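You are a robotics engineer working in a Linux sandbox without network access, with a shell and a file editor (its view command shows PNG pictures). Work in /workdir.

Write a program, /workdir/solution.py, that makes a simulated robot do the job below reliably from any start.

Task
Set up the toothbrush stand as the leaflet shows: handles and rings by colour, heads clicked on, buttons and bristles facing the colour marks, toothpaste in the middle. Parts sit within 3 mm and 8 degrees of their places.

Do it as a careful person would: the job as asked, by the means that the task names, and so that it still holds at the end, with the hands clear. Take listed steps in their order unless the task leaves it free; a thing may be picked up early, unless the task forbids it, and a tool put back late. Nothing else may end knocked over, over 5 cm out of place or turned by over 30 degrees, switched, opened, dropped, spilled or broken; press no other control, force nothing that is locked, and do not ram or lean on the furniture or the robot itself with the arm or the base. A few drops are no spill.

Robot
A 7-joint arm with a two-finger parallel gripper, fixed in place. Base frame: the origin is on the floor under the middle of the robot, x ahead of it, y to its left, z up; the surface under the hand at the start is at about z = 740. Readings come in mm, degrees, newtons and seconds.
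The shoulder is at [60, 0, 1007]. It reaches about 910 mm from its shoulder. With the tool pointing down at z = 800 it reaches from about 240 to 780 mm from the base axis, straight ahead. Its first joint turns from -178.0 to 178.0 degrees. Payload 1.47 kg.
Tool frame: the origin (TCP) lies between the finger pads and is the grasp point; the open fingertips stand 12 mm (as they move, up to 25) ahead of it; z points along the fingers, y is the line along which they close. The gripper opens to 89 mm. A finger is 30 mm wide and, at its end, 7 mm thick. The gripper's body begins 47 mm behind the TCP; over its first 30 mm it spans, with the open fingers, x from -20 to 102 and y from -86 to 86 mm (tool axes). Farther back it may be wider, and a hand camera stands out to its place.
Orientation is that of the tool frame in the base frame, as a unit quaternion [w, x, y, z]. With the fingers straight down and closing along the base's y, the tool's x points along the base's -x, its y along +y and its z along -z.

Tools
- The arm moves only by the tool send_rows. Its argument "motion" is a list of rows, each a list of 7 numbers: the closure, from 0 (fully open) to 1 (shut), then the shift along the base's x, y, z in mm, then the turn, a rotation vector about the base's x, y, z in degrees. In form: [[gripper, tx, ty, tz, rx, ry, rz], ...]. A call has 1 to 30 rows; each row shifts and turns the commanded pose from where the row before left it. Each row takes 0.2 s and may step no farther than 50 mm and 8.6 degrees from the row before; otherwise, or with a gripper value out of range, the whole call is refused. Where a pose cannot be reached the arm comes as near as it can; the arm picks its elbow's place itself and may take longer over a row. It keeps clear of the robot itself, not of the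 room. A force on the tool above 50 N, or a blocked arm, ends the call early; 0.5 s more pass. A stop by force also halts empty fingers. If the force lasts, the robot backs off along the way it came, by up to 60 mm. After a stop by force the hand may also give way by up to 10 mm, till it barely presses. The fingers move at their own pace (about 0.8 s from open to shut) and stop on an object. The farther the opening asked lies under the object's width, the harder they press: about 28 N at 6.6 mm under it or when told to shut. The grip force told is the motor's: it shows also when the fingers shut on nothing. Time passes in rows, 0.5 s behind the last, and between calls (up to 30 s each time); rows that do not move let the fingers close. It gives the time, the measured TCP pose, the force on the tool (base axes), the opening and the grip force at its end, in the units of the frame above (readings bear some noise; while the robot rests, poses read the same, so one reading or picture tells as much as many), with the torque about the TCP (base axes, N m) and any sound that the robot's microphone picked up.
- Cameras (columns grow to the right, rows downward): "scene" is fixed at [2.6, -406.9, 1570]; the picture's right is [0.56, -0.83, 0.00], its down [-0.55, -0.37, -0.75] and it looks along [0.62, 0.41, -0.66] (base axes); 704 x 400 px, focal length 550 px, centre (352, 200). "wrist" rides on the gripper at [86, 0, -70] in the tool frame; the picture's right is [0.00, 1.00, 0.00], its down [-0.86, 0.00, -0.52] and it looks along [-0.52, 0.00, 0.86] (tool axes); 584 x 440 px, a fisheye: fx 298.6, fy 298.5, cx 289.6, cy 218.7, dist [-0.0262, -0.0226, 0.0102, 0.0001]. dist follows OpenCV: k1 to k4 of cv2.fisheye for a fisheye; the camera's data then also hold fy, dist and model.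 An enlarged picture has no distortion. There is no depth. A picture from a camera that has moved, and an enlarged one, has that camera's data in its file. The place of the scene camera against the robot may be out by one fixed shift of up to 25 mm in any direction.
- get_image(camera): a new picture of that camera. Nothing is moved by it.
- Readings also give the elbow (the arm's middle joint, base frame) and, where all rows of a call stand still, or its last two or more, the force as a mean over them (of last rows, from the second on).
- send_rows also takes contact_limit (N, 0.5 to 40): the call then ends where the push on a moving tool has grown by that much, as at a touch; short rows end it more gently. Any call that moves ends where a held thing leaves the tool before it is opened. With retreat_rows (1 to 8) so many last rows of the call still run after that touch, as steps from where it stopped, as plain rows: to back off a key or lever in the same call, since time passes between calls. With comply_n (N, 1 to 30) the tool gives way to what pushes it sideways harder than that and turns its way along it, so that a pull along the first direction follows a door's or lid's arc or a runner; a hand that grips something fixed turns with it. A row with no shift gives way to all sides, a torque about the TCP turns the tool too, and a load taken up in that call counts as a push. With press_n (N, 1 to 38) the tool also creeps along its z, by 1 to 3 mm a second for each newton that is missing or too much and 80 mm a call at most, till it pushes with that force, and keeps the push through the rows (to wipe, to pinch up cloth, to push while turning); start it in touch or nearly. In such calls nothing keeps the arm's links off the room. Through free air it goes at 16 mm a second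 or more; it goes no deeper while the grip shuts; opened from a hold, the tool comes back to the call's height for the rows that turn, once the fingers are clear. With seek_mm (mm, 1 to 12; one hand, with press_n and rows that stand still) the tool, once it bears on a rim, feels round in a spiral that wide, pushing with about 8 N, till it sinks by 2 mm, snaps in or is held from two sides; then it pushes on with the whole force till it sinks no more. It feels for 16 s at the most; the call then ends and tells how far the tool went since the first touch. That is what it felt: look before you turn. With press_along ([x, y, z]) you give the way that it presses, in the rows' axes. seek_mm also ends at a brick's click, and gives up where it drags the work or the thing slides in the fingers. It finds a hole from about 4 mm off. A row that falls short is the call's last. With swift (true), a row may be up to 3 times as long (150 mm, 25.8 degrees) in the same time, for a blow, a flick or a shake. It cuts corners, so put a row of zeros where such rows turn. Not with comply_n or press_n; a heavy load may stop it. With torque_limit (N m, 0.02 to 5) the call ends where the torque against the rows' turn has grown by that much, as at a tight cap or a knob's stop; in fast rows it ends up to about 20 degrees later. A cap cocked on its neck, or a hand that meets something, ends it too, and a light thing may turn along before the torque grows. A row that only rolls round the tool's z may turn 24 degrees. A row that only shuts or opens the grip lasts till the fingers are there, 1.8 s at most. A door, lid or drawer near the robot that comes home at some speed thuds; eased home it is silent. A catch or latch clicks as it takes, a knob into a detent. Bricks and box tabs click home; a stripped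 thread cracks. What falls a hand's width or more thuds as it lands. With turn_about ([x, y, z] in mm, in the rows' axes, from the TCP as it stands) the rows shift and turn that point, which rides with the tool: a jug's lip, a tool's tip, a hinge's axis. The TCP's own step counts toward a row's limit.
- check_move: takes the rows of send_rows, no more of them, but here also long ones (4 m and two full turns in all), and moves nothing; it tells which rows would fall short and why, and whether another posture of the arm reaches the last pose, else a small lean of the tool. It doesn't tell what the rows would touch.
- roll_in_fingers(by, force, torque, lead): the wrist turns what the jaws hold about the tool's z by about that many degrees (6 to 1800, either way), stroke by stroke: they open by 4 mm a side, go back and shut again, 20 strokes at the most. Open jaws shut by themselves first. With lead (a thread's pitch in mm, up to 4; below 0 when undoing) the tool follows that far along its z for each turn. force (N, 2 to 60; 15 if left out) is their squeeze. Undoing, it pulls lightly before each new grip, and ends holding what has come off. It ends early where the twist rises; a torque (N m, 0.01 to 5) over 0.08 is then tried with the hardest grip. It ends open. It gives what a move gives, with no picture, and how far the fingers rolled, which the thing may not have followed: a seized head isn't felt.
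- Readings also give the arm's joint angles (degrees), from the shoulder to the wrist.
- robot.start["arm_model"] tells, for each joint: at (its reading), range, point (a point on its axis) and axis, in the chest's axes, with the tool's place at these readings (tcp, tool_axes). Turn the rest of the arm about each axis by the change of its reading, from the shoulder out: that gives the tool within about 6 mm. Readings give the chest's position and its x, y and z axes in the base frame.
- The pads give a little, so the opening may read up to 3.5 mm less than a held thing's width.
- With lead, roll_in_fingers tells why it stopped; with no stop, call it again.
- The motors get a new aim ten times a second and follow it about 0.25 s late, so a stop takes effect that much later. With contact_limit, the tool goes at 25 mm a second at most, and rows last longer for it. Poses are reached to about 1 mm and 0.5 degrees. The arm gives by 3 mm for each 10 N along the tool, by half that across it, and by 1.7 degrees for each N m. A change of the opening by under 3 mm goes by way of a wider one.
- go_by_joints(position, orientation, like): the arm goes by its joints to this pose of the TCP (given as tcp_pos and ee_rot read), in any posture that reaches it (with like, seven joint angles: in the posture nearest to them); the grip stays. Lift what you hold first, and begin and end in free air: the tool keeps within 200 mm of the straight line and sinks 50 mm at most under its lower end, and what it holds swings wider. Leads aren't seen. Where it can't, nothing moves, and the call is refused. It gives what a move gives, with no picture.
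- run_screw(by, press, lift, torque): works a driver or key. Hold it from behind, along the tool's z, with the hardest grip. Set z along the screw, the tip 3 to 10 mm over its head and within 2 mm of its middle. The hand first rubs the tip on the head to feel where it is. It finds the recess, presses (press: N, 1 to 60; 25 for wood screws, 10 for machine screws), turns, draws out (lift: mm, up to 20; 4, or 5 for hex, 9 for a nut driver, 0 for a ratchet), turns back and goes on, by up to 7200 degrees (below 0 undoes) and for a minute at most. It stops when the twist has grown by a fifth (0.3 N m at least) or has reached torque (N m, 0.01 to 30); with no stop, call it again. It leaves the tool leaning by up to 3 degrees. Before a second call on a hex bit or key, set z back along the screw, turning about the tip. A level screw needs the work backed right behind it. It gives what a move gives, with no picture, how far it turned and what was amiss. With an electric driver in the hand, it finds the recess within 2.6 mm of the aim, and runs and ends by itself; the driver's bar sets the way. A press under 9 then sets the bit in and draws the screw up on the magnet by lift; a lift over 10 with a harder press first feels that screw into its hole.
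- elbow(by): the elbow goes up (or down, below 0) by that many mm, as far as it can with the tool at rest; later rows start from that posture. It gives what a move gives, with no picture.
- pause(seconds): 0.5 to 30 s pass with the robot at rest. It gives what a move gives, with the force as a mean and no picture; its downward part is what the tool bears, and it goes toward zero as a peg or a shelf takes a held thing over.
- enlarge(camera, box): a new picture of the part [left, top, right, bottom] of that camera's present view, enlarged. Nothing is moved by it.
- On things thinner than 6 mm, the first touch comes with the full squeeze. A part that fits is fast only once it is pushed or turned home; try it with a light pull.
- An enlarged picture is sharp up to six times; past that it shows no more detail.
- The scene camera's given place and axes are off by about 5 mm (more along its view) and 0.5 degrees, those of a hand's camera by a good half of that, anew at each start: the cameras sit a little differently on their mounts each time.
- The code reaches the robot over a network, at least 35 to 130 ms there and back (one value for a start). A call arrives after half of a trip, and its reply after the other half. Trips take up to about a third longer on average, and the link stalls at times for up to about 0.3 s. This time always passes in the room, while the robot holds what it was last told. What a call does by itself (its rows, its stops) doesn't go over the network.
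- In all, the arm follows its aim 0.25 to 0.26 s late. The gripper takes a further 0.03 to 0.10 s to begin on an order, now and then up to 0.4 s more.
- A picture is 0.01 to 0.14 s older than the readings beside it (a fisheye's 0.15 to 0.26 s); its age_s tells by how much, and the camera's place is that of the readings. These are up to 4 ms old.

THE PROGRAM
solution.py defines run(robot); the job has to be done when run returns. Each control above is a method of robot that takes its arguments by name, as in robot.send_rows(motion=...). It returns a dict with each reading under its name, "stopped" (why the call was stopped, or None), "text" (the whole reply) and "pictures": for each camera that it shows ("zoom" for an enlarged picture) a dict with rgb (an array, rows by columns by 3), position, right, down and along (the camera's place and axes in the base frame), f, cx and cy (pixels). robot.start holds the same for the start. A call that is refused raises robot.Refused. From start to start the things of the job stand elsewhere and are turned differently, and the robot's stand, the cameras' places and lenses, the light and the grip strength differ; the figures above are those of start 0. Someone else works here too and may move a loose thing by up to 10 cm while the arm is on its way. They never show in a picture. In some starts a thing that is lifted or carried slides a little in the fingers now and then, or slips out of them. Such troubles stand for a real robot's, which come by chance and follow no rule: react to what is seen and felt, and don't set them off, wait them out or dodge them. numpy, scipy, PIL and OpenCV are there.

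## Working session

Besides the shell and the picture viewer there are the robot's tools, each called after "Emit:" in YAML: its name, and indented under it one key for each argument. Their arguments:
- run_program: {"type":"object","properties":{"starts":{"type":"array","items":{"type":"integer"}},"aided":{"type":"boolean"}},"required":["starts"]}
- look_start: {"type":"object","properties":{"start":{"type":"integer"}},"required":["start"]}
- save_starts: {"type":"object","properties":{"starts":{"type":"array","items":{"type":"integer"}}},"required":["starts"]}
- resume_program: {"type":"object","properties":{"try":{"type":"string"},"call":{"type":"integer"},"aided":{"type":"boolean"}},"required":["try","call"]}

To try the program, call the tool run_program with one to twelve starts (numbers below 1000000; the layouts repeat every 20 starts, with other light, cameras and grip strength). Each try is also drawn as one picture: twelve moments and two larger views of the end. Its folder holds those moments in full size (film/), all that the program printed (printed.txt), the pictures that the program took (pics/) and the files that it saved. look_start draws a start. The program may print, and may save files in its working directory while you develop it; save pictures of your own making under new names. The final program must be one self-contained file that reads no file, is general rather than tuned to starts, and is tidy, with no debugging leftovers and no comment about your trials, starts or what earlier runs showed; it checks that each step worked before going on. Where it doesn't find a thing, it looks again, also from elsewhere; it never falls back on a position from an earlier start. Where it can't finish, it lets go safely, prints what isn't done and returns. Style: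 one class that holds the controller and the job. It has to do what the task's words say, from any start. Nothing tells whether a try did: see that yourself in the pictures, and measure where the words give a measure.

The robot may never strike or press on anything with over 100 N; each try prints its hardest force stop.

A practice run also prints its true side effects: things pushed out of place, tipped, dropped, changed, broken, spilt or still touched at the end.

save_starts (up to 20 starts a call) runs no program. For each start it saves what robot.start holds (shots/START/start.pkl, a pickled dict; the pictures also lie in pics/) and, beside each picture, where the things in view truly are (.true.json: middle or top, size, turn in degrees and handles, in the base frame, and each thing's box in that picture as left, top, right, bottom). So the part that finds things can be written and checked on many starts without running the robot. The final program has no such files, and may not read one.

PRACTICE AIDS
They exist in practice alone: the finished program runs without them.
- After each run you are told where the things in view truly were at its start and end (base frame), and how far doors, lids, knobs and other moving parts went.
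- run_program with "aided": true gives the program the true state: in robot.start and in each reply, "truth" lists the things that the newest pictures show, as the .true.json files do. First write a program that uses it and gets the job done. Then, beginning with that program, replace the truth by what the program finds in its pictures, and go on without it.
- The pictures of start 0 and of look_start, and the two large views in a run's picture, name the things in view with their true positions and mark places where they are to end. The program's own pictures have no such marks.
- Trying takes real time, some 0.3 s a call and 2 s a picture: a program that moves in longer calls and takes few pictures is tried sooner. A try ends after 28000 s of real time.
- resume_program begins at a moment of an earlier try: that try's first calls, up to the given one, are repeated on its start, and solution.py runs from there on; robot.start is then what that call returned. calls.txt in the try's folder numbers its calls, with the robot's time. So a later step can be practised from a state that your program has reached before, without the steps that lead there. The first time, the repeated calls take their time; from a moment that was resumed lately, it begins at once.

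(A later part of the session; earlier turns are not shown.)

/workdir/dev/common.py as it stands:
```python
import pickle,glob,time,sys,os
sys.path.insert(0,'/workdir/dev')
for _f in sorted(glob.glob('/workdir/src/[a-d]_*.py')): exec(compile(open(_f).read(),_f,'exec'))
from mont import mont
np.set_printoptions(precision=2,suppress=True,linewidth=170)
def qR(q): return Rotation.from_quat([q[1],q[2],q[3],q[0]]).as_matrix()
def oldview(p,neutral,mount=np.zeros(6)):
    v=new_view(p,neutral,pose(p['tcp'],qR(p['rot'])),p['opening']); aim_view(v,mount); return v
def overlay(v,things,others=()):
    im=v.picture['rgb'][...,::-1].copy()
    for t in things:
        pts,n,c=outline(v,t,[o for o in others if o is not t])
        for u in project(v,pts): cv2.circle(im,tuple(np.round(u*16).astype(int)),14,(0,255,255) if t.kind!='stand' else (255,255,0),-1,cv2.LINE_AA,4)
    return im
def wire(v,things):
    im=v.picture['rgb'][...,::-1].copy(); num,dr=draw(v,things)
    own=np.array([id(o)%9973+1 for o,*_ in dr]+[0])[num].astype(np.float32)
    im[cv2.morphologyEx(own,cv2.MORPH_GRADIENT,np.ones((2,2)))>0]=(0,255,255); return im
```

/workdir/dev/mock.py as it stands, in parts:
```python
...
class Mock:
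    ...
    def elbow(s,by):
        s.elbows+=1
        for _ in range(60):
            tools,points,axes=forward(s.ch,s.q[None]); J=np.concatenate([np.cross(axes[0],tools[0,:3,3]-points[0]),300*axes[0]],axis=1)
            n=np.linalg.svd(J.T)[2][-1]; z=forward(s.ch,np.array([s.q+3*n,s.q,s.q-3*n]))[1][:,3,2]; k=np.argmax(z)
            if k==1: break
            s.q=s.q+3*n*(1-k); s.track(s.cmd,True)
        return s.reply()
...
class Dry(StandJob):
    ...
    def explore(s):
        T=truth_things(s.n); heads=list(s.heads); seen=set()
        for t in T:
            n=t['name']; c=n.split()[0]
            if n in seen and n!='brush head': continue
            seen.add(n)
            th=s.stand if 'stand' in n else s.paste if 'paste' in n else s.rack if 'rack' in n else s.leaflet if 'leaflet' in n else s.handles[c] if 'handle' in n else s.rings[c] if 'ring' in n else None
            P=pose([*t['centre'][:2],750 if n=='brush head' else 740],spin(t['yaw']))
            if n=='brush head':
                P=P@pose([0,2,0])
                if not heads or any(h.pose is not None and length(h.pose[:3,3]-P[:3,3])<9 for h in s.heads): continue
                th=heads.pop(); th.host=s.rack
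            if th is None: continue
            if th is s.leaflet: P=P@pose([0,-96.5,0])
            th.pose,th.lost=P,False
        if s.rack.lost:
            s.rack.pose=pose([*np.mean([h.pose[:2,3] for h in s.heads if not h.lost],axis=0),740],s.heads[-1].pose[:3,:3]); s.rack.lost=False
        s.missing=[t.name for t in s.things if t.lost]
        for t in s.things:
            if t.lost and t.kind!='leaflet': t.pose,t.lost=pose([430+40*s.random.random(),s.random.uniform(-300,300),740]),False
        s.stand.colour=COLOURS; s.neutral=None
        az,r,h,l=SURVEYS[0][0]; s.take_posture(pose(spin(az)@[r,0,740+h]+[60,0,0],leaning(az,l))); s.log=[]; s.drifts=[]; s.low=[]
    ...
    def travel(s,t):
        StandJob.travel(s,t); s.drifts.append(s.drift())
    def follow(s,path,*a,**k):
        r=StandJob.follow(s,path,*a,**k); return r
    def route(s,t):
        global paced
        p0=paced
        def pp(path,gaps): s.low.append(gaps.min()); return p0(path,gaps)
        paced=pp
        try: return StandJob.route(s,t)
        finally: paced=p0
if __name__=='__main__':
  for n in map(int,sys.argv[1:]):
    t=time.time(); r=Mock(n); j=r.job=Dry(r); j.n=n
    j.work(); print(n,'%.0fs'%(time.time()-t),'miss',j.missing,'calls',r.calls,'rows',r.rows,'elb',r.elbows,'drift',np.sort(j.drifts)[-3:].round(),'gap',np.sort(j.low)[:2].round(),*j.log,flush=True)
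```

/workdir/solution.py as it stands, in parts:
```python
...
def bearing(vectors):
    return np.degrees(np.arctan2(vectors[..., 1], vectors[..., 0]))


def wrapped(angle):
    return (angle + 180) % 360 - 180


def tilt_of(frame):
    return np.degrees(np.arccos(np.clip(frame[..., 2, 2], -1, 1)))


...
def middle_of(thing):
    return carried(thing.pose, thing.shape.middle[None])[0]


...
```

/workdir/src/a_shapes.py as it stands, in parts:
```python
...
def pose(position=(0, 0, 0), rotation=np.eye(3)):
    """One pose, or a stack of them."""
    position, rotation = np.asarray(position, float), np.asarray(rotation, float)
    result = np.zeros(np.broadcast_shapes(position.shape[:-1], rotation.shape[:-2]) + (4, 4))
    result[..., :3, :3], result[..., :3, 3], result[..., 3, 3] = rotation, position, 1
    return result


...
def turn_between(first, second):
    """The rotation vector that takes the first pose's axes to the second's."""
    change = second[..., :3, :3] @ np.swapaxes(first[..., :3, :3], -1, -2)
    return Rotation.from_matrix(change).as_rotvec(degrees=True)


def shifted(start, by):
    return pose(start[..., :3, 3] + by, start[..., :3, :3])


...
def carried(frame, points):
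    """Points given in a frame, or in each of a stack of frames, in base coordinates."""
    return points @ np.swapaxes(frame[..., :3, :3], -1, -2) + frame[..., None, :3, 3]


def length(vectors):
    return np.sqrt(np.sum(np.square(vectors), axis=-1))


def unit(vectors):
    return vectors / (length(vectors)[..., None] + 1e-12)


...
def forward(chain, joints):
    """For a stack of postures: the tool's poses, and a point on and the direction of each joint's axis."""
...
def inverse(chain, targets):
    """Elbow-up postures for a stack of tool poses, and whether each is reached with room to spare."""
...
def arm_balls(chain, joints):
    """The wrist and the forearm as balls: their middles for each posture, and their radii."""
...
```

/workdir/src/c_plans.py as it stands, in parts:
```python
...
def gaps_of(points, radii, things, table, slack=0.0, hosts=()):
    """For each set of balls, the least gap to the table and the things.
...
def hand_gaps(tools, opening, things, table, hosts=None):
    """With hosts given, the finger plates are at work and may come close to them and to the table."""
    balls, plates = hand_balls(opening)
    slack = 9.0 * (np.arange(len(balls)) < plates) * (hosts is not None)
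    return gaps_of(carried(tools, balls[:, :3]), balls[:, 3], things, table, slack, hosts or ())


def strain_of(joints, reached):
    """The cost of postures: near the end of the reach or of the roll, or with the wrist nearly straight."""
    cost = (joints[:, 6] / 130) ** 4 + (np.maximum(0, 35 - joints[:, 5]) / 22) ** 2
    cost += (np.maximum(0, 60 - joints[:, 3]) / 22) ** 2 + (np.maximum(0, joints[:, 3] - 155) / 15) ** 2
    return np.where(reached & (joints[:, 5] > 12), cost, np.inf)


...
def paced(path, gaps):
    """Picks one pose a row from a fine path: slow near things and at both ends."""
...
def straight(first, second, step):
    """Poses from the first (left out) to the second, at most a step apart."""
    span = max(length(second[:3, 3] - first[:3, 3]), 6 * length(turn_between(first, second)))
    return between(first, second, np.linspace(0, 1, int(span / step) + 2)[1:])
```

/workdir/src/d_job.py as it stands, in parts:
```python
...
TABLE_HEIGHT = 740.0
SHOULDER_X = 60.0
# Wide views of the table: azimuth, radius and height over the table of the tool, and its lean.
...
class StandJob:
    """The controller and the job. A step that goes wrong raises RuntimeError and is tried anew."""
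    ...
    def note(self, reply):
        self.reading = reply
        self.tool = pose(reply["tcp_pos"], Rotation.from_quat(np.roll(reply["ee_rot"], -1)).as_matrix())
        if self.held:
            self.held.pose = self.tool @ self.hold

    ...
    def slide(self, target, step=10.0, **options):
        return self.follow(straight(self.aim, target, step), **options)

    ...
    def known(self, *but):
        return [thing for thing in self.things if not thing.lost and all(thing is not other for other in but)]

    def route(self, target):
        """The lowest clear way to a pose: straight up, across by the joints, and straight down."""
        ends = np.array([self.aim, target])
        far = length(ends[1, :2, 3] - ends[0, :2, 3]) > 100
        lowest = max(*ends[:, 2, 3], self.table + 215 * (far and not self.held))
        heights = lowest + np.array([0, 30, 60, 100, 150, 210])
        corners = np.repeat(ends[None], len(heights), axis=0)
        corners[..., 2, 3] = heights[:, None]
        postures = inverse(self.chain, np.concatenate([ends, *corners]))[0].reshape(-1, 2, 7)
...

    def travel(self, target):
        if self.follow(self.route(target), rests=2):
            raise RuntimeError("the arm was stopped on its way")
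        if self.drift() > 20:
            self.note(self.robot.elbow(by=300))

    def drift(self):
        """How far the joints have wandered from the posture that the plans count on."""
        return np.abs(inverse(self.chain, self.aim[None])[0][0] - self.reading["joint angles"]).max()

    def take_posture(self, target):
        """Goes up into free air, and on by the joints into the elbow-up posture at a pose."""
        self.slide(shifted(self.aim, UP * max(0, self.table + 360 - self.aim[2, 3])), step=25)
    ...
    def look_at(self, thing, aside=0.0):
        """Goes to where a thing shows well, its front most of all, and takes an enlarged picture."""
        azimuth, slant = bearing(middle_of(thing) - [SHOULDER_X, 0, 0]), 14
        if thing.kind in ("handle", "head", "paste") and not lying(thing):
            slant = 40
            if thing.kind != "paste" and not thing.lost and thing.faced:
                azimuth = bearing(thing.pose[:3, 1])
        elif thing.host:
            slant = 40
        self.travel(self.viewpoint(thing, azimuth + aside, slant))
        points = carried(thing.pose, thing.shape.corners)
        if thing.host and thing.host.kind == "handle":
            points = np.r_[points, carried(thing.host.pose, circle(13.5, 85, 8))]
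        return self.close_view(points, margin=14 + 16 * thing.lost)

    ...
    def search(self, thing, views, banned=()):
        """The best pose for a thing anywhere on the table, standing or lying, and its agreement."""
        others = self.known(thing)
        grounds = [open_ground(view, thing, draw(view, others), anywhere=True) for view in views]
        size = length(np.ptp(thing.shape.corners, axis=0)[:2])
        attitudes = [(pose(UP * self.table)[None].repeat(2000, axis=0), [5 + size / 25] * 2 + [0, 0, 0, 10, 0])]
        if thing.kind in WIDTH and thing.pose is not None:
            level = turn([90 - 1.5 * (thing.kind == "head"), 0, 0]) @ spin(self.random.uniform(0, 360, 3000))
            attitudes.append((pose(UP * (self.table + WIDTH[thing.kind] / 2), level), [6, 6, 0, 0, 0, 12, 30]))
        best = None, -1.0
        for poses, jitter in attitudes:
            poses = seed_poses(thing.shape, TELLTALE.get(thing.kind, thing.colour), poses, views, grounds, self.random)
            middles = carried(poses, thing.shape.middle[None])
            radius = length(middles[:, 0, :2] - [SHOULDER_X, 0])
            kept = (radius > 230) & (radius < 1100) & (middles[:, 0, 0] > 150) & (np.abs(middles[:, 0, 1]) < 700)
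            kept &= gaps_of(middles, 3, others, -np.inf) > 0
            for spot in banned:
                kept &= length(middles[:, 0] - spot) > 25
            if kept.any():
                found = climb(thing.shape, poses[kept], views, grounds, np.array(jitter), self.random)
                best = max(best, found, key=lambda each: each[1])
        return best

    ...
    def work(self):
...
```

```bash
cd /workdir; export OMP_NUM_THREADS=1 OPENBLAS_NUM_THREADS=1; cat > dev/t2.py <<'E'
__name__='x'
exec(open('/workdir/dev/mock.py').read())
r=Mock(1); j=r.job=Dry(r); j.n=1
def rec():
    tb=sys.exc_info()[2]
    while tb.tb_next: tb=tb.tb_next
    L=tb.tb_frame.f_locals; print(L['target'],L['postures'],L['gaps'].round(),L['path'][:,:3,3][np.argmin(L['gaps'])]); raise SystemExit
j.recover=rec
j.work()
E
python dev/t2.py
```

```text
Setback: there is no clear way.
[[  0.83   0.29   0.48 733.13]
 [  0.25  -0.96   0.15 100.21]
 [  0.5    0.    -0.87 916.51]
 [  0.     0.     0.     1.  ]] [[[-22.49  55.79   0.07  59.01  22.63  41.01 -44.45]
  [  7.99  26.27   0.07 102.18  11.74  22.27 -18.65]]

 [[-22.77  53.09   0.03  56.07  20.65  46.36 -41.83]
  [  7.99  26.27   0.07 102.18  11.74  22.27 -18.65]]

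 [[-22.96  52.19   0.02  52.85  19.5   50.29 -40.18]
  [  7.81  23.89   0.03 100.54  10.33  26.26 -17.23]]

 [[-23.15  52.14   0.01  48.16  18.42  54.84 -38.47]
  [  7.65  21.89   0.01  98.37   9.21  30.4  -16.06]]

 [[-23.51  54.57   0.17  38.    16.89  62.78 -35.83]
  [  7.46  19.85   0.    94.62   8.06  36.15 -14.79]]

 [[-24.38  61.     2.96  38.    12.84  74.84 -31.86]
  [  7.27  18.42   0.    88.44   7.01  43.71 -13.52]]

 [[-25.28  52.75   5.33  38.    10.74  83.   -29.82]
  [  7.08  18.6    0.    78.42   6.14  53.51 -12.26]]] [12. 18. 24. 31. 37. 43. 50. 56. 60. 60. 60. 60. 60. 60. 60. 60. 60. 60. 60. 60. 60. 60. 60. 60. 60. 60. 60. 60. 60. 60. 60. 60. 60. 53. 45. 37. 30. 23. 16. 10.  3. -5.
 -4. -1. -5.  0.  8.  0. -6. -2.  4.  4.  5.  8. 11. 17. 24. 31. 39. 47. 43. 40. 39. 39. 39. 39. 39. 39. 39. 39. 39. 38. 34. 31. 27. 25. 25. 25. 25. 20. 16. 12. 10. 10.
 10. 11. 12.] [ 758.68   18.18 1092.3 ]
```

```bash
cd /workdir; export OMP_NUM_THREADS=1 OPENBLAS_NUM_THREADS=1; python - <<'E'
s=open('src/d_job.py').read()
a=s.index('    def route(self'); b=s.index('    def travel(self')
s=s[:a]+'''    def gaps_along(self, path, joints):
        things = self.known(self.held)
        gaps = np.minimum(hand_gaps(path, self.reading["opening"], things, self.table),
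                          gaps_of(*arm_balls(self.chain, joints), things, self.table))
        if self.held:
            gaps = np.minimum(gaps, gaps_of(carried(path @ self.hold, self.held.shape.skin), 0, things, self.table))
        return gaps

    def route(self, target):
        """A low and clear way to a pose: straight up or back, across by the joints, and straight in."""
        ends = np.array([self.aim, target])
        far = length(ends[1, :2, 3] - ends[0, :2, 3]) > 100
        lowest = max(*ends[:, 2, 3], self.table + 215 * (far and not self.held))
        detours = np.array([(rise, out, back) for rise in (0, 30, 60, 100, 150, 210, 270)
                            for out in (0, 120) for back in (0, 120)])
        corners = shifted(ends, -detours[:, 1:, None] * unit(ends[:, :3, 2] * [1, 1, 0]))
        corners[..., 2, 3] = lowest + detours[:, :1]
        postures, reached = inverse(self.chain, np.concatenate([ends, *corners]))
        postures, reached = postures.reshape(-1, 2, 7), (reached & (postures[:, 5] > 8)).reshape(-1, 2)
        prices = detours @ [1, 0.4, 0.4] + 150 * (~reached[1:]).sum(axis=1)
        best = np.inf, None, None
        for number in np.argsort(prices):
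            if prices[number] > best[0]:
                break
            first, second = postures[number + 1]
            cruise = np.linspace(first, second, int(np.abs(second - first).max()) + 2)
            across = forward(self.chain, cruise)[0]
            up, down = straight(self.aim, across[0], 8), straight(across[-1], target, 8)
            path = np.concatenate([[self.aim], up, across[1:], down])
            gaps = self.gaps_along(path, np.concatenate([np.linspace(postures[0, 0], first, len(up) + 1), cruise[1:],
                                                         np.linspace(second, postures[0, 1], len(down))]))
            steps = np.r_[0, length(np.diff(path[:, :3, 3], axis=0)) + length(turn_between(path[:-1], path[1:]))]
            cost = prices[number] + np.sum(steps * np.maximum(0, TRAVEL_GAP - gaps) ** 2) / 40
            if cost < best[0] and gaps.min() > min(LEAST_GAP, gaps[0] - 1, gaps[-1] - 1):
                best = cost, path, gaps
        if best[1] is None:
            raise RuntimeError("there is no clear way")
        return paced(*best[1:])

'''+s[b:]
open('src/d_job.py','w').write(s)
s=open('dev/mock.py').read()
s=s.replace("    j.work(); print(n","    try: j.work()\n    except RuntimeError as e: print('CRASH',e)\n    print(n").replace("np.sort(j.drifts)[-3:].round(),'gap',np.sort(j.low)[:2].round()","np.sort(j.drifts)[-3:].round().astype(int),'gap',np.sort(j.low)[:2].round().astype(int)")
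open('dev/mock.py','w').write(s)
E
(timeout 560 python dev/mock.py 1 2 3 4 5 6 7 8 9 > /tmp/m1.txt 2>&1 &) ; timeout 560 python dev/mock.py 10 11 12 13 14 15 16 17 18 19 > /tmp/m2.txt 2>&1; cat /tmp/m1.txt /tmp/m2.txt | grep -v "is set up" | cut -c1-260
```

```text
1 52s miss ['leaflet'] calls 190 rows 1473 elb 13 drift [18 20 31] gap [12 12] h18:0.2 h18:4.3 h18:0.2 h30:0.2 r15:1.0 r15:1.5 r15:1.3 r15:1.4 H20:1.3 H20:1.2 H20:1.3 H20:1.1 p30:1.4
Setback: the arm fell short of its aim.
CRASH the arm fell short of its aim
2 40s miss ['leaflet'] calls 152 rows 1073 elb 24 drift [176 177 177] gap [12 12] h30:0.7 h18:0.8 h18:0.9 h18:0.5 r15:1.6 r15:1.5 r15:1.5 r15:0.9 H20:1.2
Setback: the arm fell short of its aim.
CRASH the arm fell short of its aim
3 40s miss ['leaflet'] calls 145 rows 1121 elb 10 drift [ 19 170 175] gap [12 12] h30:1.7 h18:0.4 h18:0.2 h18:0.4 r35:2.2 r15:1.5 r15:1.0 r15:1.2 H*20:2.7 H30:2.1
4 63s miss ['leaflet'] calls 213 rows 1659 elb 23 drift [18 24 47] gap [11 12] h18:0.3 h*30:1.5 h18:0.2 h18:0.9 h18:0.3 r15:2.1 r15:1.1 r15:0.8 r15:0.9 H20:1.2 H20:1.1 H20:1.1 H20:1.1 p30:1.6
Setback: the arm fell short of its aim.
CRASH the arm fell short of its aim
5 37s miss [] calls 159 rows 1128 elb 24 drift [177 177 177] gap [12 12] h18:0.2 h18:1.0 h18:0.2 h18:0.4 r15:1.2 r15:1.4 r15:1.1 r15:1.4 H20:1.4 H20:4.1
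Setback: the arm fell short of its aim.
CRASH the arm fell short of its aim
6 53s miss ['leaflet'] calls 199 rows 1412 elb 25 drift [176 176 177] gap [ 6 12] h30:0.2 h18:0.3 h18:0.2 h18:0.5 r25:1.3 r15:1.3 r15:1.3 r15:2.1 H*20:3.0 H30:1.9 H*20:2.3 H20:1.4 H20:2.0
Setback: the arm fell short of its aim.
CRASH the arm fell short of its aim
7 50s miss ['leaflet'] calls 181 rows 1387 elb 18 drift [176 176 176] gap [12 12] h18:1.7 h18:0.5 h18:0.4 h18:0.9 r25:1.4 r15:1.0 r15:0.9 r15:1.2 H*20:3.4 H20:1.5 H*20:3.4 H20:1.5
8 58s miss [] calls 196 rows 1489 elb 19 drift [18 18 20] gap [ 7 12] h30:0.4 h30:1.3 h18:0.6 h18:0.5 r15:1.1 r15:1.1 r15:2.8 r15:1.4 H20:1.2 H20:1.2 H20:1.1 H20:1.1 p30:1.0
Setback: the arm fell short of its aim.
CRASH the arm fell short of its aim
9 55s miss ['leaflet'] calls 195 rows 1610 elb 13 drift [ 20  20 191] gap [12 12] h30:1.2 h18:0.9 h18:0.7 h18:1.3 r15:0.9 r15:1.0 r15:1.1 r15:1.2 H*20:2.8 H20:1.5 H*20:2.7 H20:1.5 H20:2.1
Setback: the arm fell short of its aim.
CRASH the arm fell short of its aim
10 43s miss ['leaflet'] calls 150 rows 1092 elb 15 drift [ 18 164 169] gap [12 12] h30:0.9 h18:0.5 h30:2.8 h18:0.5 r35:2.1 r25:1.7 r15:1.0 r15:1.3 H*20:2.8 H40:2.5
Setback: the head can't be gripped where it is.
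Setback: the head can't be gripped where it is.
11 82s miss ['leaflet'] calls 253 rows 2053 elb 17 drift [18 18 19] gap [11 12] h18:2.6 h18:2.2 h18:1.1 h18:1.4 r15:1.1 r15:1.3 r15:1.0 r15:1.3 H*20:2.5 H20:1.6 H*20:2.9 H20:1.4 H*20:2.4 H20:1.6 H*20:2.6 H20:2.2 p30:1.7
12 62s miss ['leaflet'] calls 206 rows 1661 elb 15 drift [18 20 56] gap [12 12] h18:0.7 h18:0.5 h18:0.3 h18:0.4 r15:0.8 r15:0.9 r15:0.9 r15:0.9 H*20:3.3 H20:1.4 H50:4.9 H20:2.8 H30:2.6 p45:1.3
13 56s miss ['leaflet'] calls 204 rows 1599 elb 19 drift [19 20 23] gap [12 12] h18:1.6 h18:1.2 h18:1.3 h18:1.2 r15:1.5 r15:1.1 r15:1.2 r15:1.1 H20:1.6 H20:1.6 H20:1.7 H20:1.7 p30:1.6
Setback: the arm fell short of its aim.
CRASH the arm fell short of its aim
14 9s miss ['leaflet'] calls 17 rows 220 elb 1 drift [16 18] gap [12 12] h30:1.2
Setback: the arm fell short of its aim.
CRASH the arm fell short of its aim
15 43s miss ['leaflet'] calls 163 rows 1253 elb 15 drift [ 19 165 175] gap [12 12] h30:0.9 h*45:2.2 h18:0.3 h18:1.1 h18:0.3 r25:2.2 r15:1.3 r15:1.4 r15:1.2 H*20:2.8 H30:2.1
16 61s miss ['leaflet', 'red ring'] calls 210 rows 1652 elb 16 drift [19 19 19] gap [ 3 12] h*18:1.0 h18:0.3 h18:2.0 h18:1.2 h18:0.7 r15:3.4 r15:1.2 r15:0.9 r15:1.4 H20:1.6 H20:1.5 H20:1.5 H20:1.5 p30:1.3
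17 57s miss ['leaflet'] calls 194 rows 1530 elb 15 drift [17 19 20] gap [ 7 12] h18:0.5 h18:0.3 h30:2.6 h18:0.3 r15:1.1 r15:1.2 r15:0.9 r15:1.3 H50:5.1 H40:4.3 H20:3.0 H20:1.4 p30:1.5
Setback: the arm fell short of its aim.
CRASH the arm fell short of its aim
18 54s miss ['leaflet'] calls 202 rows 1692 elb 17 drift [16 16 17] gap [12 12] h18:1.6 h18:1.2 h*18:1.2 h18:0.5 h18:1.4 r15:1.3 r15:1.3 r15:1.0 r15:1.3 H20:2.1 H20:3.0 H20:2.0 H20:4.6
Setback: the arm fell short of its aim.
CRASH the arm fell short of its aim
19 38s miss ['leaflet'] calls 161 rows 1080 elb 25 drift [176 177 177] gap [ 9 12] h18:0.2 h18:0.2 h18:0.6 h18:0.4 r15:1.4 r15:1.4 r15:0.9 r15:1.1 H20:3.2 H20:1.4
```

```bash
cd /workdir; export OMP_NUM_THREADS=1 OPENBLAS_NUM_THREADS=1; cat > dev/t2.py <<'E'
__name__='x'
exec(open('/workdir/dev/mock.py').read())
np.set_printoptions(precision=0)
class D(Dry):
    def travel(s,t):
        q0=s.robot.q.copy(); a=s.aim; p=s.route(t); Q=[]
        err=False
        for i in range(0,len(p),3):
            try: s.follow(p[i:i+3])
            except RuntimeError: err=True
            Q.append(s.robot.q.copy())
            if err: break
        q1=s.robot.q.copy()
        if s.drift()>20: s.note(s.robot.elbow(300))
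        if s.drift()>60 or err:
            print('from',q0,'planned',*inverse(s.chain,np.array([a,t]))[0]); print(np.c_[Q,inverse(s.chain,p[2::3])[0][:len(Q)].tolist()+[[0]*7]*max(0,len(Q)-len(p[2::3]))].astype(int)[::2]); print(q1,s.robot.q); raise KeyError
for n in (14,2,19):
    r=Mock(n); j=r.job=D(r); j.n=n
    try: j.work()
    except KeyError: pass
E
python dev/t2.py
```

```text
from [ 18.  51.  18.  63.  17.  64. -89.] planned [ 28.  50.   0.  62.  32.  68. -95.] [ 11.  56.  -0.  47. -26.  59.  58.]
[[  19   43   19   68   12   66  -94   31   42    0   67   26   69 -101]
 [  27   22   24   74   -3   80 -113   45   21    0   74    6   80 -119]
 [  40   13   32   66  -20   96 -136   65   11    0   66  -12   95 -140]
 [  70   20   37   35  -54  118 -165   87   18    2   38  -37  113 -167]
 [  84   19   19   36  -94  130 -172   93   19    0   38  -84  126 -167]]
[  92.   22.    9.   38. -114.  137. -175.] [  92.   22.    9.   38. -114.  137. -175.]
from [-27. -49.  -4. 159.  26.  58. -71.] planned [-32. -49.   0. 158.  30.  60. -74.] [  4.   0.  -0. 146. -27.  33.  96.]
[[-29 -46   1 155  25  60 -59 -27 -46   0 155  25  60 -58]
 [-40 -36  23 144  22  64  -9 -12 -33   0 145   6  61   4]
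 [-55 -33  50 133  16  63  46   4 -19   0 134 -12  62  71]
 [-76 -22  83 145  14  34  64   4  -2   0 144 -24  36  93]]
[-85. -21.  93. 146.  14.  30.  66.] [-136.   -1.  141.  146.  -27.   32.   96.]
from [  5. -54.  -9. 160. -37.  62.  73.] planned [ -7. -53.  -0. 161. -28.  57.  65.] [ -40.    2.    0.  143.   26.   36. -103.]
[[   7  -50  -13  156  -36   64   61   -9  -49    0  157  -23   57   50]
 [  19  -43  -34  143  -32   70   13  -23  -34    0  145   -6   60   -9]
 [  36  -45  -59  131  -31   71  -36  -38  -19    0  132   11   63  -72]
 [  48  -48  -89  139  -46   49  -49  -40    0    0  142   24   39 -100]]
[ 51. -48. -94. 140. -49.  46. -48.] [ 126.   -2. -166.  143.   25.   35. -102.]
```

```bash
cd /workdir; export OMP_NUM_THREADS=1 OPENBLAS_NUM_THREADS=1; python - <<'E'
s=open('src/d_job.py').read()
s=s.replace('''        prices = detours @ [1, 0.4, 0.4] + 150 * (~reached[1:]).sum(axis=1)
''','''        prices = np.where(reached[1:].all(axis=1), detours @ [1, 0.4, 0.4], np.inf)
''').replace("if prices[number] > best[0]:","if prices[number] >= best[0]:").replace("for out in (0, 120) for back in (0, 120)])","for out in (0, 110, 200) for back in (0, 110, 200)])")
s=s.replace("        return paced(*best[1:])\n","        return best[1:]\n")
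a=s.index('    def travel(self'); b=s.index('    def drift(self')
s=s[:a]+'''    def travel(self, target):
        """Turning makes the elbow sink, so it is put up again after each stretch."""
        path, gaps = self.route(target)
        turned_by = np.r_[0, np.cumsum(length(turn_between(path[:-1], path[1:])))]
        cuts = np.searchsorted(turned_by, np.linspace(0, turned_by[-1], int(turned_by[-1] / 70) + 2)[1:-1])
        for first, end in zip([0, *cuts], [*(cuts + 1), len(path)]):
            if self.follow(paced(path[first:end], gaps[first:end]), rests=2 * (end == len(path))):
                raise RuntimeError("the arm was stopped on its way")
            if self.drift() > 18:
                self.note(self.robot.elbow(by=300))

'''+s[b:]
open('src/d_job.py','w').write(s)
s=open('src/c_plans.py').read()
s=s.replace("(np.maximum(0, joints[:, 3] - 155) / 15) ** 2","(np.maximum(0, 10 - joints[:, 1]) / 35) ** 2")
open('src/c_plans.py','w').write(s)
s=open('dev/mock.py').read()
a=s.index('    def follow(s,path'); b=s.index("if __name__")
s=s[:a]+'''    def route(s,t):
        r=StandJob.route(s,t); s.low.append(r[1].min()); return r
'''+s[b:]
s=s.replace("if th is s.leaflet: P=P@pose([0,-96.5,0])","if th is s.leaflet: P=P@pose([0,-96.5,0])")
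open('dev/mock.py','w').write(s)
E
(timeout 570 python dev/mock.py 2 3 5 6 7 9 11 > /tmp/m1.txt 2>&1 &) ; timeout 570 python dev/mock.py 10 14 15 18 19 12 16 > /tmp/m2.txt 2>&1; sleep 20; cat /tmp/m1.txt /tmp/m2.txt | grep -v "is set up" | sed "s/miss \[[^]]*\]//; s/ r15:1\.[0-9]//g" | cut -c1-260
```

```text
2 60s  calls 216 rows 1601 elb 22 drift [17 18 20] gap [12 12] h30:0.7 h18:0.8 h18:1.1 h18:1.1 H20:1.2 H20:1.1 H20:1.7 H20:2.0 p30:1.9
3 72s  calls 236 rows 1746 elb 23 drift [15 16 16] gap [12 12] h30:1.7 h18:0.7 h18:0.2 h18:0.4 r35:2.2 H*20:2.7 H30:2.1 H*20:2.7 H20:1.4 H20:2.2 H20:1.1 p30:1.3
Setback: there is no clear way.
Traceback (most recent call last):
  File "/workdir/src/d_job.py", line 621, in work
    self.fill(place)
    ~~~~~~~~~^^^^^^^
  File "/workdir/src/d_job.py", line 596, in fill
    self.set_down(part, plan.goal, plan.host)
    ~~~~~~~~~~~~~^^^^^^^^^^^^^^^^^^^^^^^^^^^^
  File "/workdir/src/d_job.py", line 521, in set_down
    self.travel(shifted(goal @ np.linalg.inv(self.hold), UP * (depth + LIFT_GAP)))
    ~~~~~~~~~~~^^^^^^^^^^^^^^^^^^^^^^^^^^^^^^^^^^^^^^^^^^^^^^^^^^^^^^^^^^^^^^^^^^^
  File "/workdir/dev/mock.py", line 81, in travel
    StandJob.travel(s,t); s.drifts.append(s.drift())
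    ~~~~~~~~~~~~~~~^^^^^
  File "/workdir/src/d_job.py", line 127, in travel
    path, gaps = self.route(target)
                 ~~~~~~~~~~^^^^^^^^
  File "/workdir/dev/mock.py", line 83, in route
    r=StandJob.route(s,t); s.low.append(r[1].min()); return r
  File "/workdir/src/d_job.py", line 122, in route
    raise RuntimeError("there is no clear way")
RuntimeError: there is no clear way

During handling of the above exception, another exception occurred:

Traceback (most recent call last):
  File "/workdir/dev/mock.py", line 87, in <module>
    try: j.work()
         ~~~~~~^^
  File "/workdir/src/d_job.py", line 624, in work
    self.recover()
    ~~~~~~~~~~~~^^
  File "/workdir/src/d_job.py", line 606, in recover
    self.set_down(part, goal, None)
    ~~~~~~~~~~~~~^^^^^^^^^^^^^^^^^^
  File "/workdir/src/d_job.py", line 527, in set_down
    self.settle(above)
    ~~~~~~~~~~~^^^^^^^
  File "/workdir/src/d_job.py", line 75, in settle
    self.follow([trim @ self.aim], rests=1)
    ~~~~~~~~~~~^^^^^^^^^^^^^^^^^^^^^^^^^^^^
  File "/workdir/src/d_job.py", line 46, in follow
    self.note(self.robot.send_rows(motion=rows[first:first + 30].tolist(), **options))
              ~~~~~~~~~~~~~~~~~~~~^^^^^^^^^^^^^^^^^^^^^^^^^^^^^^^^^^^^^^^^^^^^^^^^^^^
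  File "/workdir/dev/mock.py", line 20, in send_rows
    m=np.array(motion); assert len(m)<=30 and length(m[:,1:4]).max()<=50 and length(m[:,4:]).max()<=8.6
                               ^^^^^^^^^^^^^^^^^^^^^^^^^^^^^^^^^^^^^^^^^^^^^^^^^^^^^^^^^^^^^^^^^^^^^^^^
AssertionError
10 69s  calls 234 rows 1709 elb 23 drift [15 17 17] gap [12 12] h30:0.9 h18:0.5 h30:2.8 h18:0.5 r35:2.1 r25:1.7 H*20:2.8 H40:2.5 H*20:2.8 H20:1.7 H20:3.0 H20:1.2 p45:1.0
Setback: there is no clear way.
CRASH the red handle won't go in
14 6s  calls 70 rows 191 elb 2 drift [ 1  5 16] gap [12 25] h30:1.2
15 80s  calls 258 rows 1888 elb 24 drift [17 18 18] gap [12 12] h30:0.9 h*45:2.2 h18:0.5 h18:1.2 h18:0.4 r25:2.2 H*20:2.8 H30:2.1 H*20:2.8 H20:1.5 H20:2.7 H20:1.4 p30:1.5
Setback: there is no clear way.
Setback: there is no clear way.
Setback: there is no clear way.
Setback: there is no clear way.
CRASH the arm fell short of its aim
18 57s  calls 215 rows 1658 elb 15 drift [17 17 18] gap [12 12] h18:1.6 h18:1.2 h*18:1.2 h18:0.6 h18:1.4 H20:2.1 H20:3.0 H20:2.0 H20:4.6
19 51s  calls 193 rows 1454 elb 12 drift [17 17 18] gap [ 9 12] h18:0.2 h18:0.2 h18:0.6 h18:0.5 r15:0.9 H20:3.2 H20:1.4 H20:1.0 H20:0.9 p30:2.0
12 63s  calls 222 rows 1684 elb 18 drift [18 32 37] gap [12 12] h18:0.7 h18:0.5 h18:0.4 h18:0.8 r15:0.8 r15:0.9 H*20:3.3 H20:1.4 H50:4.9 H20:2.8 H30:2.7 p45:1.3
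Setback: there is no clear way.
Setback: there is no clear way.
CRASH the arm fell short of its aim
16 16s  calls 52 rows 362 elb 5 drift [15 18 18] gap [12 12] h*18:1.2 h18:0.7 h18:2.0
```

```bash
cd /workdir; export OMP_NUM_THREADS=1 OPENBLAS_NUM_THREADS=1; python - <<'E'
s=open('src/d_job.py').read()
a=s.index('        detours = np.array'); b=s.index('            cruise = np.linspace')
s=s[:a]+'''        rises, level = np.array([0, 30, 60, 100, 150, 210, 270]), np.array([1, 1, 0])
        behind, inward = -unit(ends[:, :3, 2] * level), unit((SHOULDER_SPOT - ends[:, :3, 3]) * level)
        asides = np.array([0 * inward, 50 * inward, 110 * behind, 130 * inward])
        corners = np.repeat(shifted(ends, asides)[None], len(rises), axis=0)
        corners[..., 2, 3] = lowest + rises[:, None, None]
        postures, reached = inverse(self.chain, np.concatenate([ends, corners.reshape(-1, 4, 4)]))
        tolls = np.where((reached & (postures[:, 5] > 8))[2:].reshape(corners.shape[:3]), 0.4 * length(asides), np.inf)
        prices = rises[:, None, None] + tolls[:, :, None, 0] + tolls[:, None, :, 1]
        vias, best = postures[2:].reshape(corners.shape[:3] + (7,)), (np.inf, None, None)
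        for rise, out, back in zip(*np.unravel_index(np.argsort(prices, axis=None), prices.shape)):
            if prices[rise, out, back] >= best[0]:
                break
            first, second = vias[rise, out, 0], vias[rise, back, 1]
'''+s[b:]
s=s.replace("postures[0, 0]","postures[0]").replace("postures[0, 1]","postures[1]").replace("cost = prices[number] +","cost = prices[rise, out, back] +")
s=s.replace("SHOULDER_X = 60.0","SHOULDER_SPOT = np.array([60.0, 0.0, 0.0])").replace("[SHOULDER_X, 0, 0]","SHOULDER_SPOT").replace("[SHOULDER_X, 0]","SHOULDER_SPOT[:2]")
s=s.replace("self.follow([trim @ self.aim], rests=1)","self.slide(trim @ self.aim, rests=1)")
open('src/d_job.py','w').write(s)
E
(timeout 570 python dev/mock.py 5 6 7 9 11 > /tmp/m1.txt 2>&1 &) ; timeout 570 python dev/mock.py 14 18 16 13 17 > /tmp/m2.txt 2>&1; sleep 40; cat /tmp/m1.txt /tmp/m2.txt | grep -v "is set up" | sed "s/miss \[[^]]*\]//; s/ r15:1\.[0-9]//g" | cut -c1-260 | tail -30
```

```text
5 61s  calls 204 rows 1475 elb 21 drift [17 18 21] gap [12 12] h18:0.2 h18:1.0 h18:0.2 h18:0.5 H20:1.4 H20:4.1 H20:1.3 H20:1.0 p30:1.9
6 75s  calls 230 rows 1662 elb 18 drift [17 18 30] gap [ 6 12] h30:0.2 h18:0.3 h18:0.2 h18:0.5 r25:1.3 r15:2.1 H*20:3.0 H30:1.9 H*20:2.3 H20:1.4 H20:2.0 H20:1.1 p30:1.2
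7 72s  calls 236 rows 1809 elb 14 drift [16 17 18] gap [12 12] h18:1.7 h18:0.5 h18:0.4 h18:0.9 r25:1.4 r15:0.9 H*20:3.4 H20:1.5 H*20:3.4 H20:1.5 H20:3.7 H20:1.8 p45:1.3
9 80s  calls 246 rows 1871 elb 18 drift [17 17 18] gap [12 12] h30:1.2 h18:1.2 h18:0.7 h18:1.3 r15:0.9 H*20:2.8 H20:1.5 H*20:2.7 H20:1.5 H20:2.1 H20:2.6 p45:1.6
Setback: the head can't be gripped where it is.
Setback: the head can't be gripped where it is.
11 100s  calls 283 rows 2150 elb 23 drift [17 17 17] gap [12 12] h18:2.6 h18:2.2 h18:1.1 h18:1.4 H*20:2.5 H20:1.6 H*20:2.9 H20:1.4 H*20:2.4 H20:1.6 H*20:2.6 H20:2.2 p30:1.7
14 85s  calls 248 rows 1846 elb 24 drift [16 18 67] gap [12 12] h30:1.2 h18:0.8 h18:0.3 h18:0.6 r25:1.9 r15:0.9 r15:0.9 H*20:3.2 H30:2.4 H*20:3.1 H20:1.5 H50:5.1 H30:2.1 p30:1.9
18 74s  calls 229 rows 1777 elb 16 drift [17 17 18] gap [12 12] h18:1.6 h18:1.2 h*18:1.2 h18:0.6 h18:1.4 H20:2.1 H20:3.0 H20:2.0 H20:4.6 p30:1.4
16 73s  calls 232 rows 1724 elb 19 drift [18 58 58] gap [ 3 12] h*18:1.2 h18:0.7 h18:2.0 h18:1.2 h18:0.7 r15:3.4 r15:0.9 H20:1.6 H20:1.5 H20:1.5 H20:1.6 p30:1.3
13 74s  calls 215 rows 1637 elb 14 drift [14 15 16] gap [12 12] h18:1.6 h18:1.2 h18:1.4 h18:1.2 H20:1.6 H20:1.6 H20:1.7 H20:1.7 p30:1.6
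17 74s  calls 207 rows 1557 elb 16 drift [16 17 17] gap [10 12] h18:0.5 h18:0.3 h30:2.7 h18:0.7 H50:5.1 H40:4.3 H20:3.0 H20:1.8 p30:1.5
```

```bash
cd /workdir; cat > dev/wrap.py <<'E'


# ---- practice wrapper (not part of the final program)
import pickle, time, builtins, traceback
_f = open('log.txt', 'w'); _t0 = time.time(); _cases = []
np.set_printoptions(precision=1, suppress=True, linewidth=200)
def LOG(*a): builtins.print(*a, file=_f, flush=True)
def print(*a): builtins.print(*a); LOG('PRINT', *a)
class Proxy:
    def __init__(s, r): s._r = r; s.start = r.start; s.Refused = r.Refused; s.n = 0; s.truth = []; s.clock = 0; s.pics = 0
    def __getattr__(s, name):
        def call(**k):
            r = getattr(s._r, name)(**k); s.n += 1; s.clock = r.get('clock', s.clock)
            for cam, p in r['pictures'].items(): p['id'] = '%03d_%s' % (s.n, cam); p['truth'] = r.get('truth'); s.pics += 1
            if 'tcp_pos' in r and not r['pictures']:
                snd = [l for l in r['text'].split('\n') if 'sound' in l or 'hear' in l]
                LOG('   .%d %s%s t%.0f' % (s.n, name, len(k.get('motion', [])), s.clock), k.get('contact_limit', ''), r['tcp_pos'], 'F', r['force'], 'op', r['opening'], 'q', np.round(r['joint angles']).astype(int), r['stopped'] or '', *snd)
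            return r
        return call
def _state(j, t):
    return dict(kind=t.kind, colour=t.colour, pose=t.pose, lost=t.lost, faced=t.faced, host=[i for i, o in enumerate(j.things) if o is t.host])
def _vs_truth(t, truth):
    key = dict(stand='toothbrush stand', rack='brush head rack', paste='toothpaste dispenser', head='brush head', leaflet='leaflet', handle='%s toothbrush handle' % (t.colour,), ring='%s ring' % (t.colour,))[t.kind]
    T = [x for x in truth or [] if x['name'] == key]
    if not T or t.pose is None: return '?'
    m = middle_of(t); x = min(T, key=lambda x: length(m - x['centre']))
    return 'err %s yaw %.0f tilt %.0f/%s' % (m - x['centre'], wrapped(bearing(t.pose[:3, 0]) - x['yaw']) if t.kind not in ('ring', 'paste') else 0, tilt_of(t.pose), x['tilt'])
class Logged(StandJob):
    def snap(s, what, thing, views, **k):
        return dict(what=what, thing=[i for i, o in enumerate(s.things) if o is thing][0], things=[_state(s, t) for t in s.things], held=s.held is thing, tool=s.tool, table=s.table, mount=s.mount.copy(), neutral=s.neutral, args=k,
                    views=[dict({a: b for a, b in v.picture.items() if a != 'rgb'}, tool=v.tool, opening=v.opening) for v in views])
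    def measure(s, thing, views, *a, **k):
        c = s.snap('measure', thing, views, a=a, k=k); before = thing.pose
        ok = StandJob.measure(s, thing, views, *a, **k); c['ok'] = ok; c['result'] = thing.pose; _cases.append(c)
        LOG('M%d' % (len(_cases) - 1), thing.name, 'held' if thing is s.held else 'on ' + thing.host.kind if thing.host else '', views[-1].picture['id'], 'ok' if ok else 'FAIL', 'q %.2f %.2f' % thing.quality, 'moved', thing.pose[:3, 3] - before[:3, 3], turn_between(before, thing.pose), 'faced' * thing.faced, _vs_truth(thing, views[-1].picture['truth']))
        return ok
    def search(s, thing, views, *a, **k):
        c = s.snap('search', thing, views, a=a, k=k); r = StandJob.search(s, thing, views, *a, **k); c['result'] = r; _cases.append(c)
        LOG('S%d' % (len(_cases) - 1), thing.name, '%.2f' % r[1], r[0] is not None and r[0][:3, 3], _vs_truth(SimpleNamespace(**dict(vars(thing), pose=r[0])), [t for v in views for t in v.picture['truth'] or []]))
        return r
    def calibrate(s):
        StandJob.calibrate(s); LOG('CAL', s.mount.round(2).tolist(), 'table %.2f' % s.table, s.stand.colour, s.stand.quality, s.stand.pose[:3, 3], '%.1f' % bearing(s.stand.pose[:3, 0]))
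    def close_view(s, *a, **k):
        v = StandJob.close_view(s, *a, **k); _cases.append(s.snap('view', s.stand, [v])); return v
    def glance(s):
        for t in s.things: t.glanced = None
        r = StandJob.glance(s); LOG('G', s.robot.n, [t.name for t in r], *['%s %.2f/%.1f' % (t.name, *t.glanced) for t in s.things if t.glanced and t.glanced[1] > .3]); return r
    def plan_for(s, part, place):
        p = StandJob.plan_for(s, part, place); LOG('PLAN', part.name, 'to', p.host.name if p.host else 'table', 'lean %.0f cost %.1f' % (180 - tilt_of(p.grasp), p.cost), p.goal[:3, 3]); return p
    def misfit(s, place):
        m = StandJob.misfit(s, place); LOG('FIT', place.colour, place.kind, m); return m
def run(robot):
    r = Proxy(robot)
    try: Logged(r).work()
    except Exception: LOG(traceback.format_exc()); raise
    finally:
        pickle.dump(_cases, open('cases.pkl', 'wb')); LOG('END real %.0f cpu %.0f calls %d pics %d clock %.0f' % (time.time() - _t0, time.process_time(), r.n, r.pics, r.clock))
E
cat > dev/build.sh <<'E'
cd /workdir; cat src/[a-d]_*.py > solution.py; [ "$1" = final ] || cat dev/wrap.py >> solution.py; python -m py_compile solution.py; rm -rf __pycache__
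E
sh dev/build.sh
```

```text
(no output)
```

Emit:
run_program:
  starts: [0,25]
  aided: true

```text
start 0: the program crashed; ended at 97 s after 37 calls; force stops 0; side effects: none; picture: runs/011_start0/film.png
truly, at the start (base frame, mm): toothbrush stand middle [666.0, 187.0, 766.0], turned -29.0 degrees; toothpaste dispenser middle [602.0, -242.0, 811.0], turned 50.0 degrees; red toothbrush handle middle [739.0, 458.0, 824.0], turned -73.0 degrees; red ring middle [538.0, -133.0, 744.0], turned 160.0 degrees; teal toothbrush handle middle [575.0, 412.0, 824.0], turned -91.0 degrees; teal ring middle [565.0, 38.0, 744.0], turned 109.0 degrees; purple toothbrush handle middle [606.0, 495.0, 824.0], turned -146.0 degrees; purple ring middle [606.0, -98.0, 744.0], turned 86.0 degrees; orange toothbrush handle middle [638.0, 369.0, 824.0], turned -89.0 degrees; orange ring middle [455.0, 88.0, 744.0], turned 97.0 degrees; brush head middle [717.0, 9.0, 786.0], turned -78.0 degrees; brush head middle [727.0, -36.0, 786.0], turned -78.0 degrees; brush head middle [737.0, -81.0, 786.0], turned -78.0 degrees; brush head middle [747.0, -125.0, 786.0], turned -78.0 degrees
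truly, at the end (base frame, mm): toothbrush stand middle [666.0, 187.0, 766.0], turned -29.0 degrees; toothpaste dispenser middle [602.0, -242.0, 811.0], turned 50.0 degrees; red toothbrush handle middle [739.0, 458.0, 824.0], turned -73.0 degrees; red ring middle [538.0, -133.0, 744.0], turned 160.0 degrees; teal toothbrush handle middle [575.0, 412.0, 824.0], turned -91.0 degrees; teal ring middle [565.0, 38.0, 744.0], turned 109.0 degrees; purple toothbrush handle middle [606.0, 495.0, 824.0], turned -146.0 degrees; purple ring middle [606.0, -98.0, 744.0], turned 86.0 degrees; orange toothbrush handle middle [638.0, 369.0, 824.0], turned -89.0 degrees; orange ring middle [455.0, 88.0, 744.0], turned 97.0 degrees; brush head middle [717.0, 9.0, 786.0], turned -78.0 degrees; brush head middle [727.0, -36.0, 786.0], turned -78.0 degrees; brush head middle [737.0, -81.0, 786.0], turned -78.0 degrees; brush head middle [747.0, -125.0, 786.0], turned -78.0 degrees
Traceback (most recent call last):
  File "solution.py", line 1460, in run
    try: Logged(r).work()
         ~~~~~~~~~~~~~~^^
  File "solution.py", line 1396, in work
    self.fill(place)
    ~~~~~~~~~^^^^^^^
  File "solution.py", line 1359, in fill
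    self.locate(part)
    ~~~~~~~~~~~^^^^^^
  File "solution.py", line 1112, in locate
    if self.examine(thing, roam=0 if thing.host and thing.faced else 1):
       ~~~~~~~~~~~~^^^^^^^^^^^^^^^^^^^^^^^^^^^^^^^^^^^^^^^^^^^^^^^^^^^^
  File "solution.py", line 1099, in examine
    if not self.measure(thing, views, roam, respin=True):
           ~~~~~~~~~~~~^^^^^^^^^^^^^^^^^^^^^^^^^^^^^^^^^
  File "solution.py", line 1441, in measure
    LOG('M%d' % (len(_cases) - 1), thing.name, 'held' if thing is s.held else 'on ' + thing.host.kind if thing.host else '', views[-1].picture['id'], 'ok' if ok else 'FAIL', 'q %.2f %.2f' % thing.quality, 'moved', thing.pose[:3, 3] - before[:3, 3], turn_between(before, thing.pose), 'faced' * thing.faced, _vs_truth(thing, views[-1].picture['truth']))
                                                                                                                                                                                                                                                                                           ~~~~~~~~^~~~~~~~~~~~~
TypeError: can't multiply sequence by non-int of type 'numpy.bool'

start 25: the program crashed; ended at 94 s after 39 calls; force stops 0; side effects: none; picture: runs/011_start25/film.png
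truly, at the start (base frame, mm): toothbrush stand middle [742.0, 114.0, 766.0], turned -76.0 degrees; toothpaste dispenser middle [530.0, -127.0, 811.0], turned -123.0 degrees; red toothbrush handle middle [580.0, 404.0, 824.0], turned -47.0 degrees; red ring middle [510.0, -248.0, 744.0], turned 8.0 degrees; teal toothbrush handle middle [478.0, 260.0, 824.0], turned -99.0 degrees; teal ring middle [480.0, 29.0, 744.0], turned 12.0 degrees; purple toothbrush handle middle [597.0, 346.0, 824.0], turned -114.0 degrees; purple ring middle [448.0, -110.0, 744.0], turned 58.0 degrees; orange toothbrush handle middle [664.0, 327.0, 824.0], turned -106.0 degrees; orange ring middle [552.0, 68.0, 744.0], turned -83.0 degrees; brush head middle [773.0, -147.0, 786.0], turned -115.0 degrees; brush head middle [753.0, -188.0, 786.0], turned -115.0 degrees; brush head middle [734.0, -230.0, 786.0], turned -115.0 degrees; brush head middle [714.0, -272.0, 786.0], turned -115.0 degrees
truly, at the end (base frame, mm): toothbrush stand middle [742.0, 114.0, 766.0], turned -76.0 degrees; toothpaste dispenser middle [530.0, -127.0, 811.0], turned -123.0 degrees; red toothbrush handle middle [580.0, 404.0, 824.0], turned -47.0 degrees; red ring middle [510.0, -248.0, 744.0], turned 8.0 degrees; teal toothbrush handle middle [478.0, 260.0, 824.0], turned -99.0 degrees; teal ring middle [480.0, 29.0, 744.0], turned 12.0 degrees; purple toothbrush handle middle [597.0, 346.0, 824.0], turned -114.0 degrees; purple ring middle [448.0, -110.0, 744.0], turned 58.0 degrees; orange toothbrush handle middle [664.0, 327.0, 824.0], turned -106.0 degrees; orange ring middle [552.0, 68.0, 744.0], turned -83.0 degrees; brush head middle [773.0, -147.0, 786.0], turned -115.0 degrees; brush head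 middle [753.0, -188.0, 786.0], turned -115.0 degrees; brush head middle [734.0, -230.0, 786.0], turned -115.0 degrees; brush head middle [714.0, -272.0, 786.0], turned -115.0 degrees
Traceback (most recent call last):
  File "solution.py", line 1460, in run
    try: Logged(r).work()
         ~~~~~~~~~~~~~~^^
  File "solution.py", line 1396, in work
    self.fill(place)
    ~~~~~~~~~^^^^^^^
  File "solution.py", line 1359, in fill
    self.locate(part)
    ~~~~~~~~~~~^^^^^^
  File "solution.py", line 1112, in locate
    if self.examine(thing, roam=0 if thing.host and thing.faced else 1):
       ~~~~~~~~~~~~^^^^^^^^^^^^^^^^^^^^^^^^^^^^^^^^^^^^^^^^^^^^^^^^^^^^
  File "solution.py", line 1099, in examine
    if not self.measure(thing, views, roam, respin=True):
           ~~~~~~~~~~~~^^^^^^^^^^^^^^^^^^^^^^^^^^^^^^^^^
  File "solution.py", line 1441, in measure
    LOG('M%d' % (len(_cases) - 1), thing.name, 'held' if thing is s.held else 'on ' + thing.host.kind if thing.host else '', views[-1].picture['id'], 'ok' if ok else 'FAIL', 'q %.2f %.2f' % thing.quality, 'moved', thing.pose[:3, 3] - before[:3, 3], turn_between(before, thing.pose), 'faced' * thing.faced, _vs_truth(thing, views[-1].picture['truth']))
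                                                                                                                                                                                                                                                                                           ~~~~~~~~^~~~~~~~~~~~~
TypeError: can't multiply sequence by non-int of type 'numpy.bool'
```

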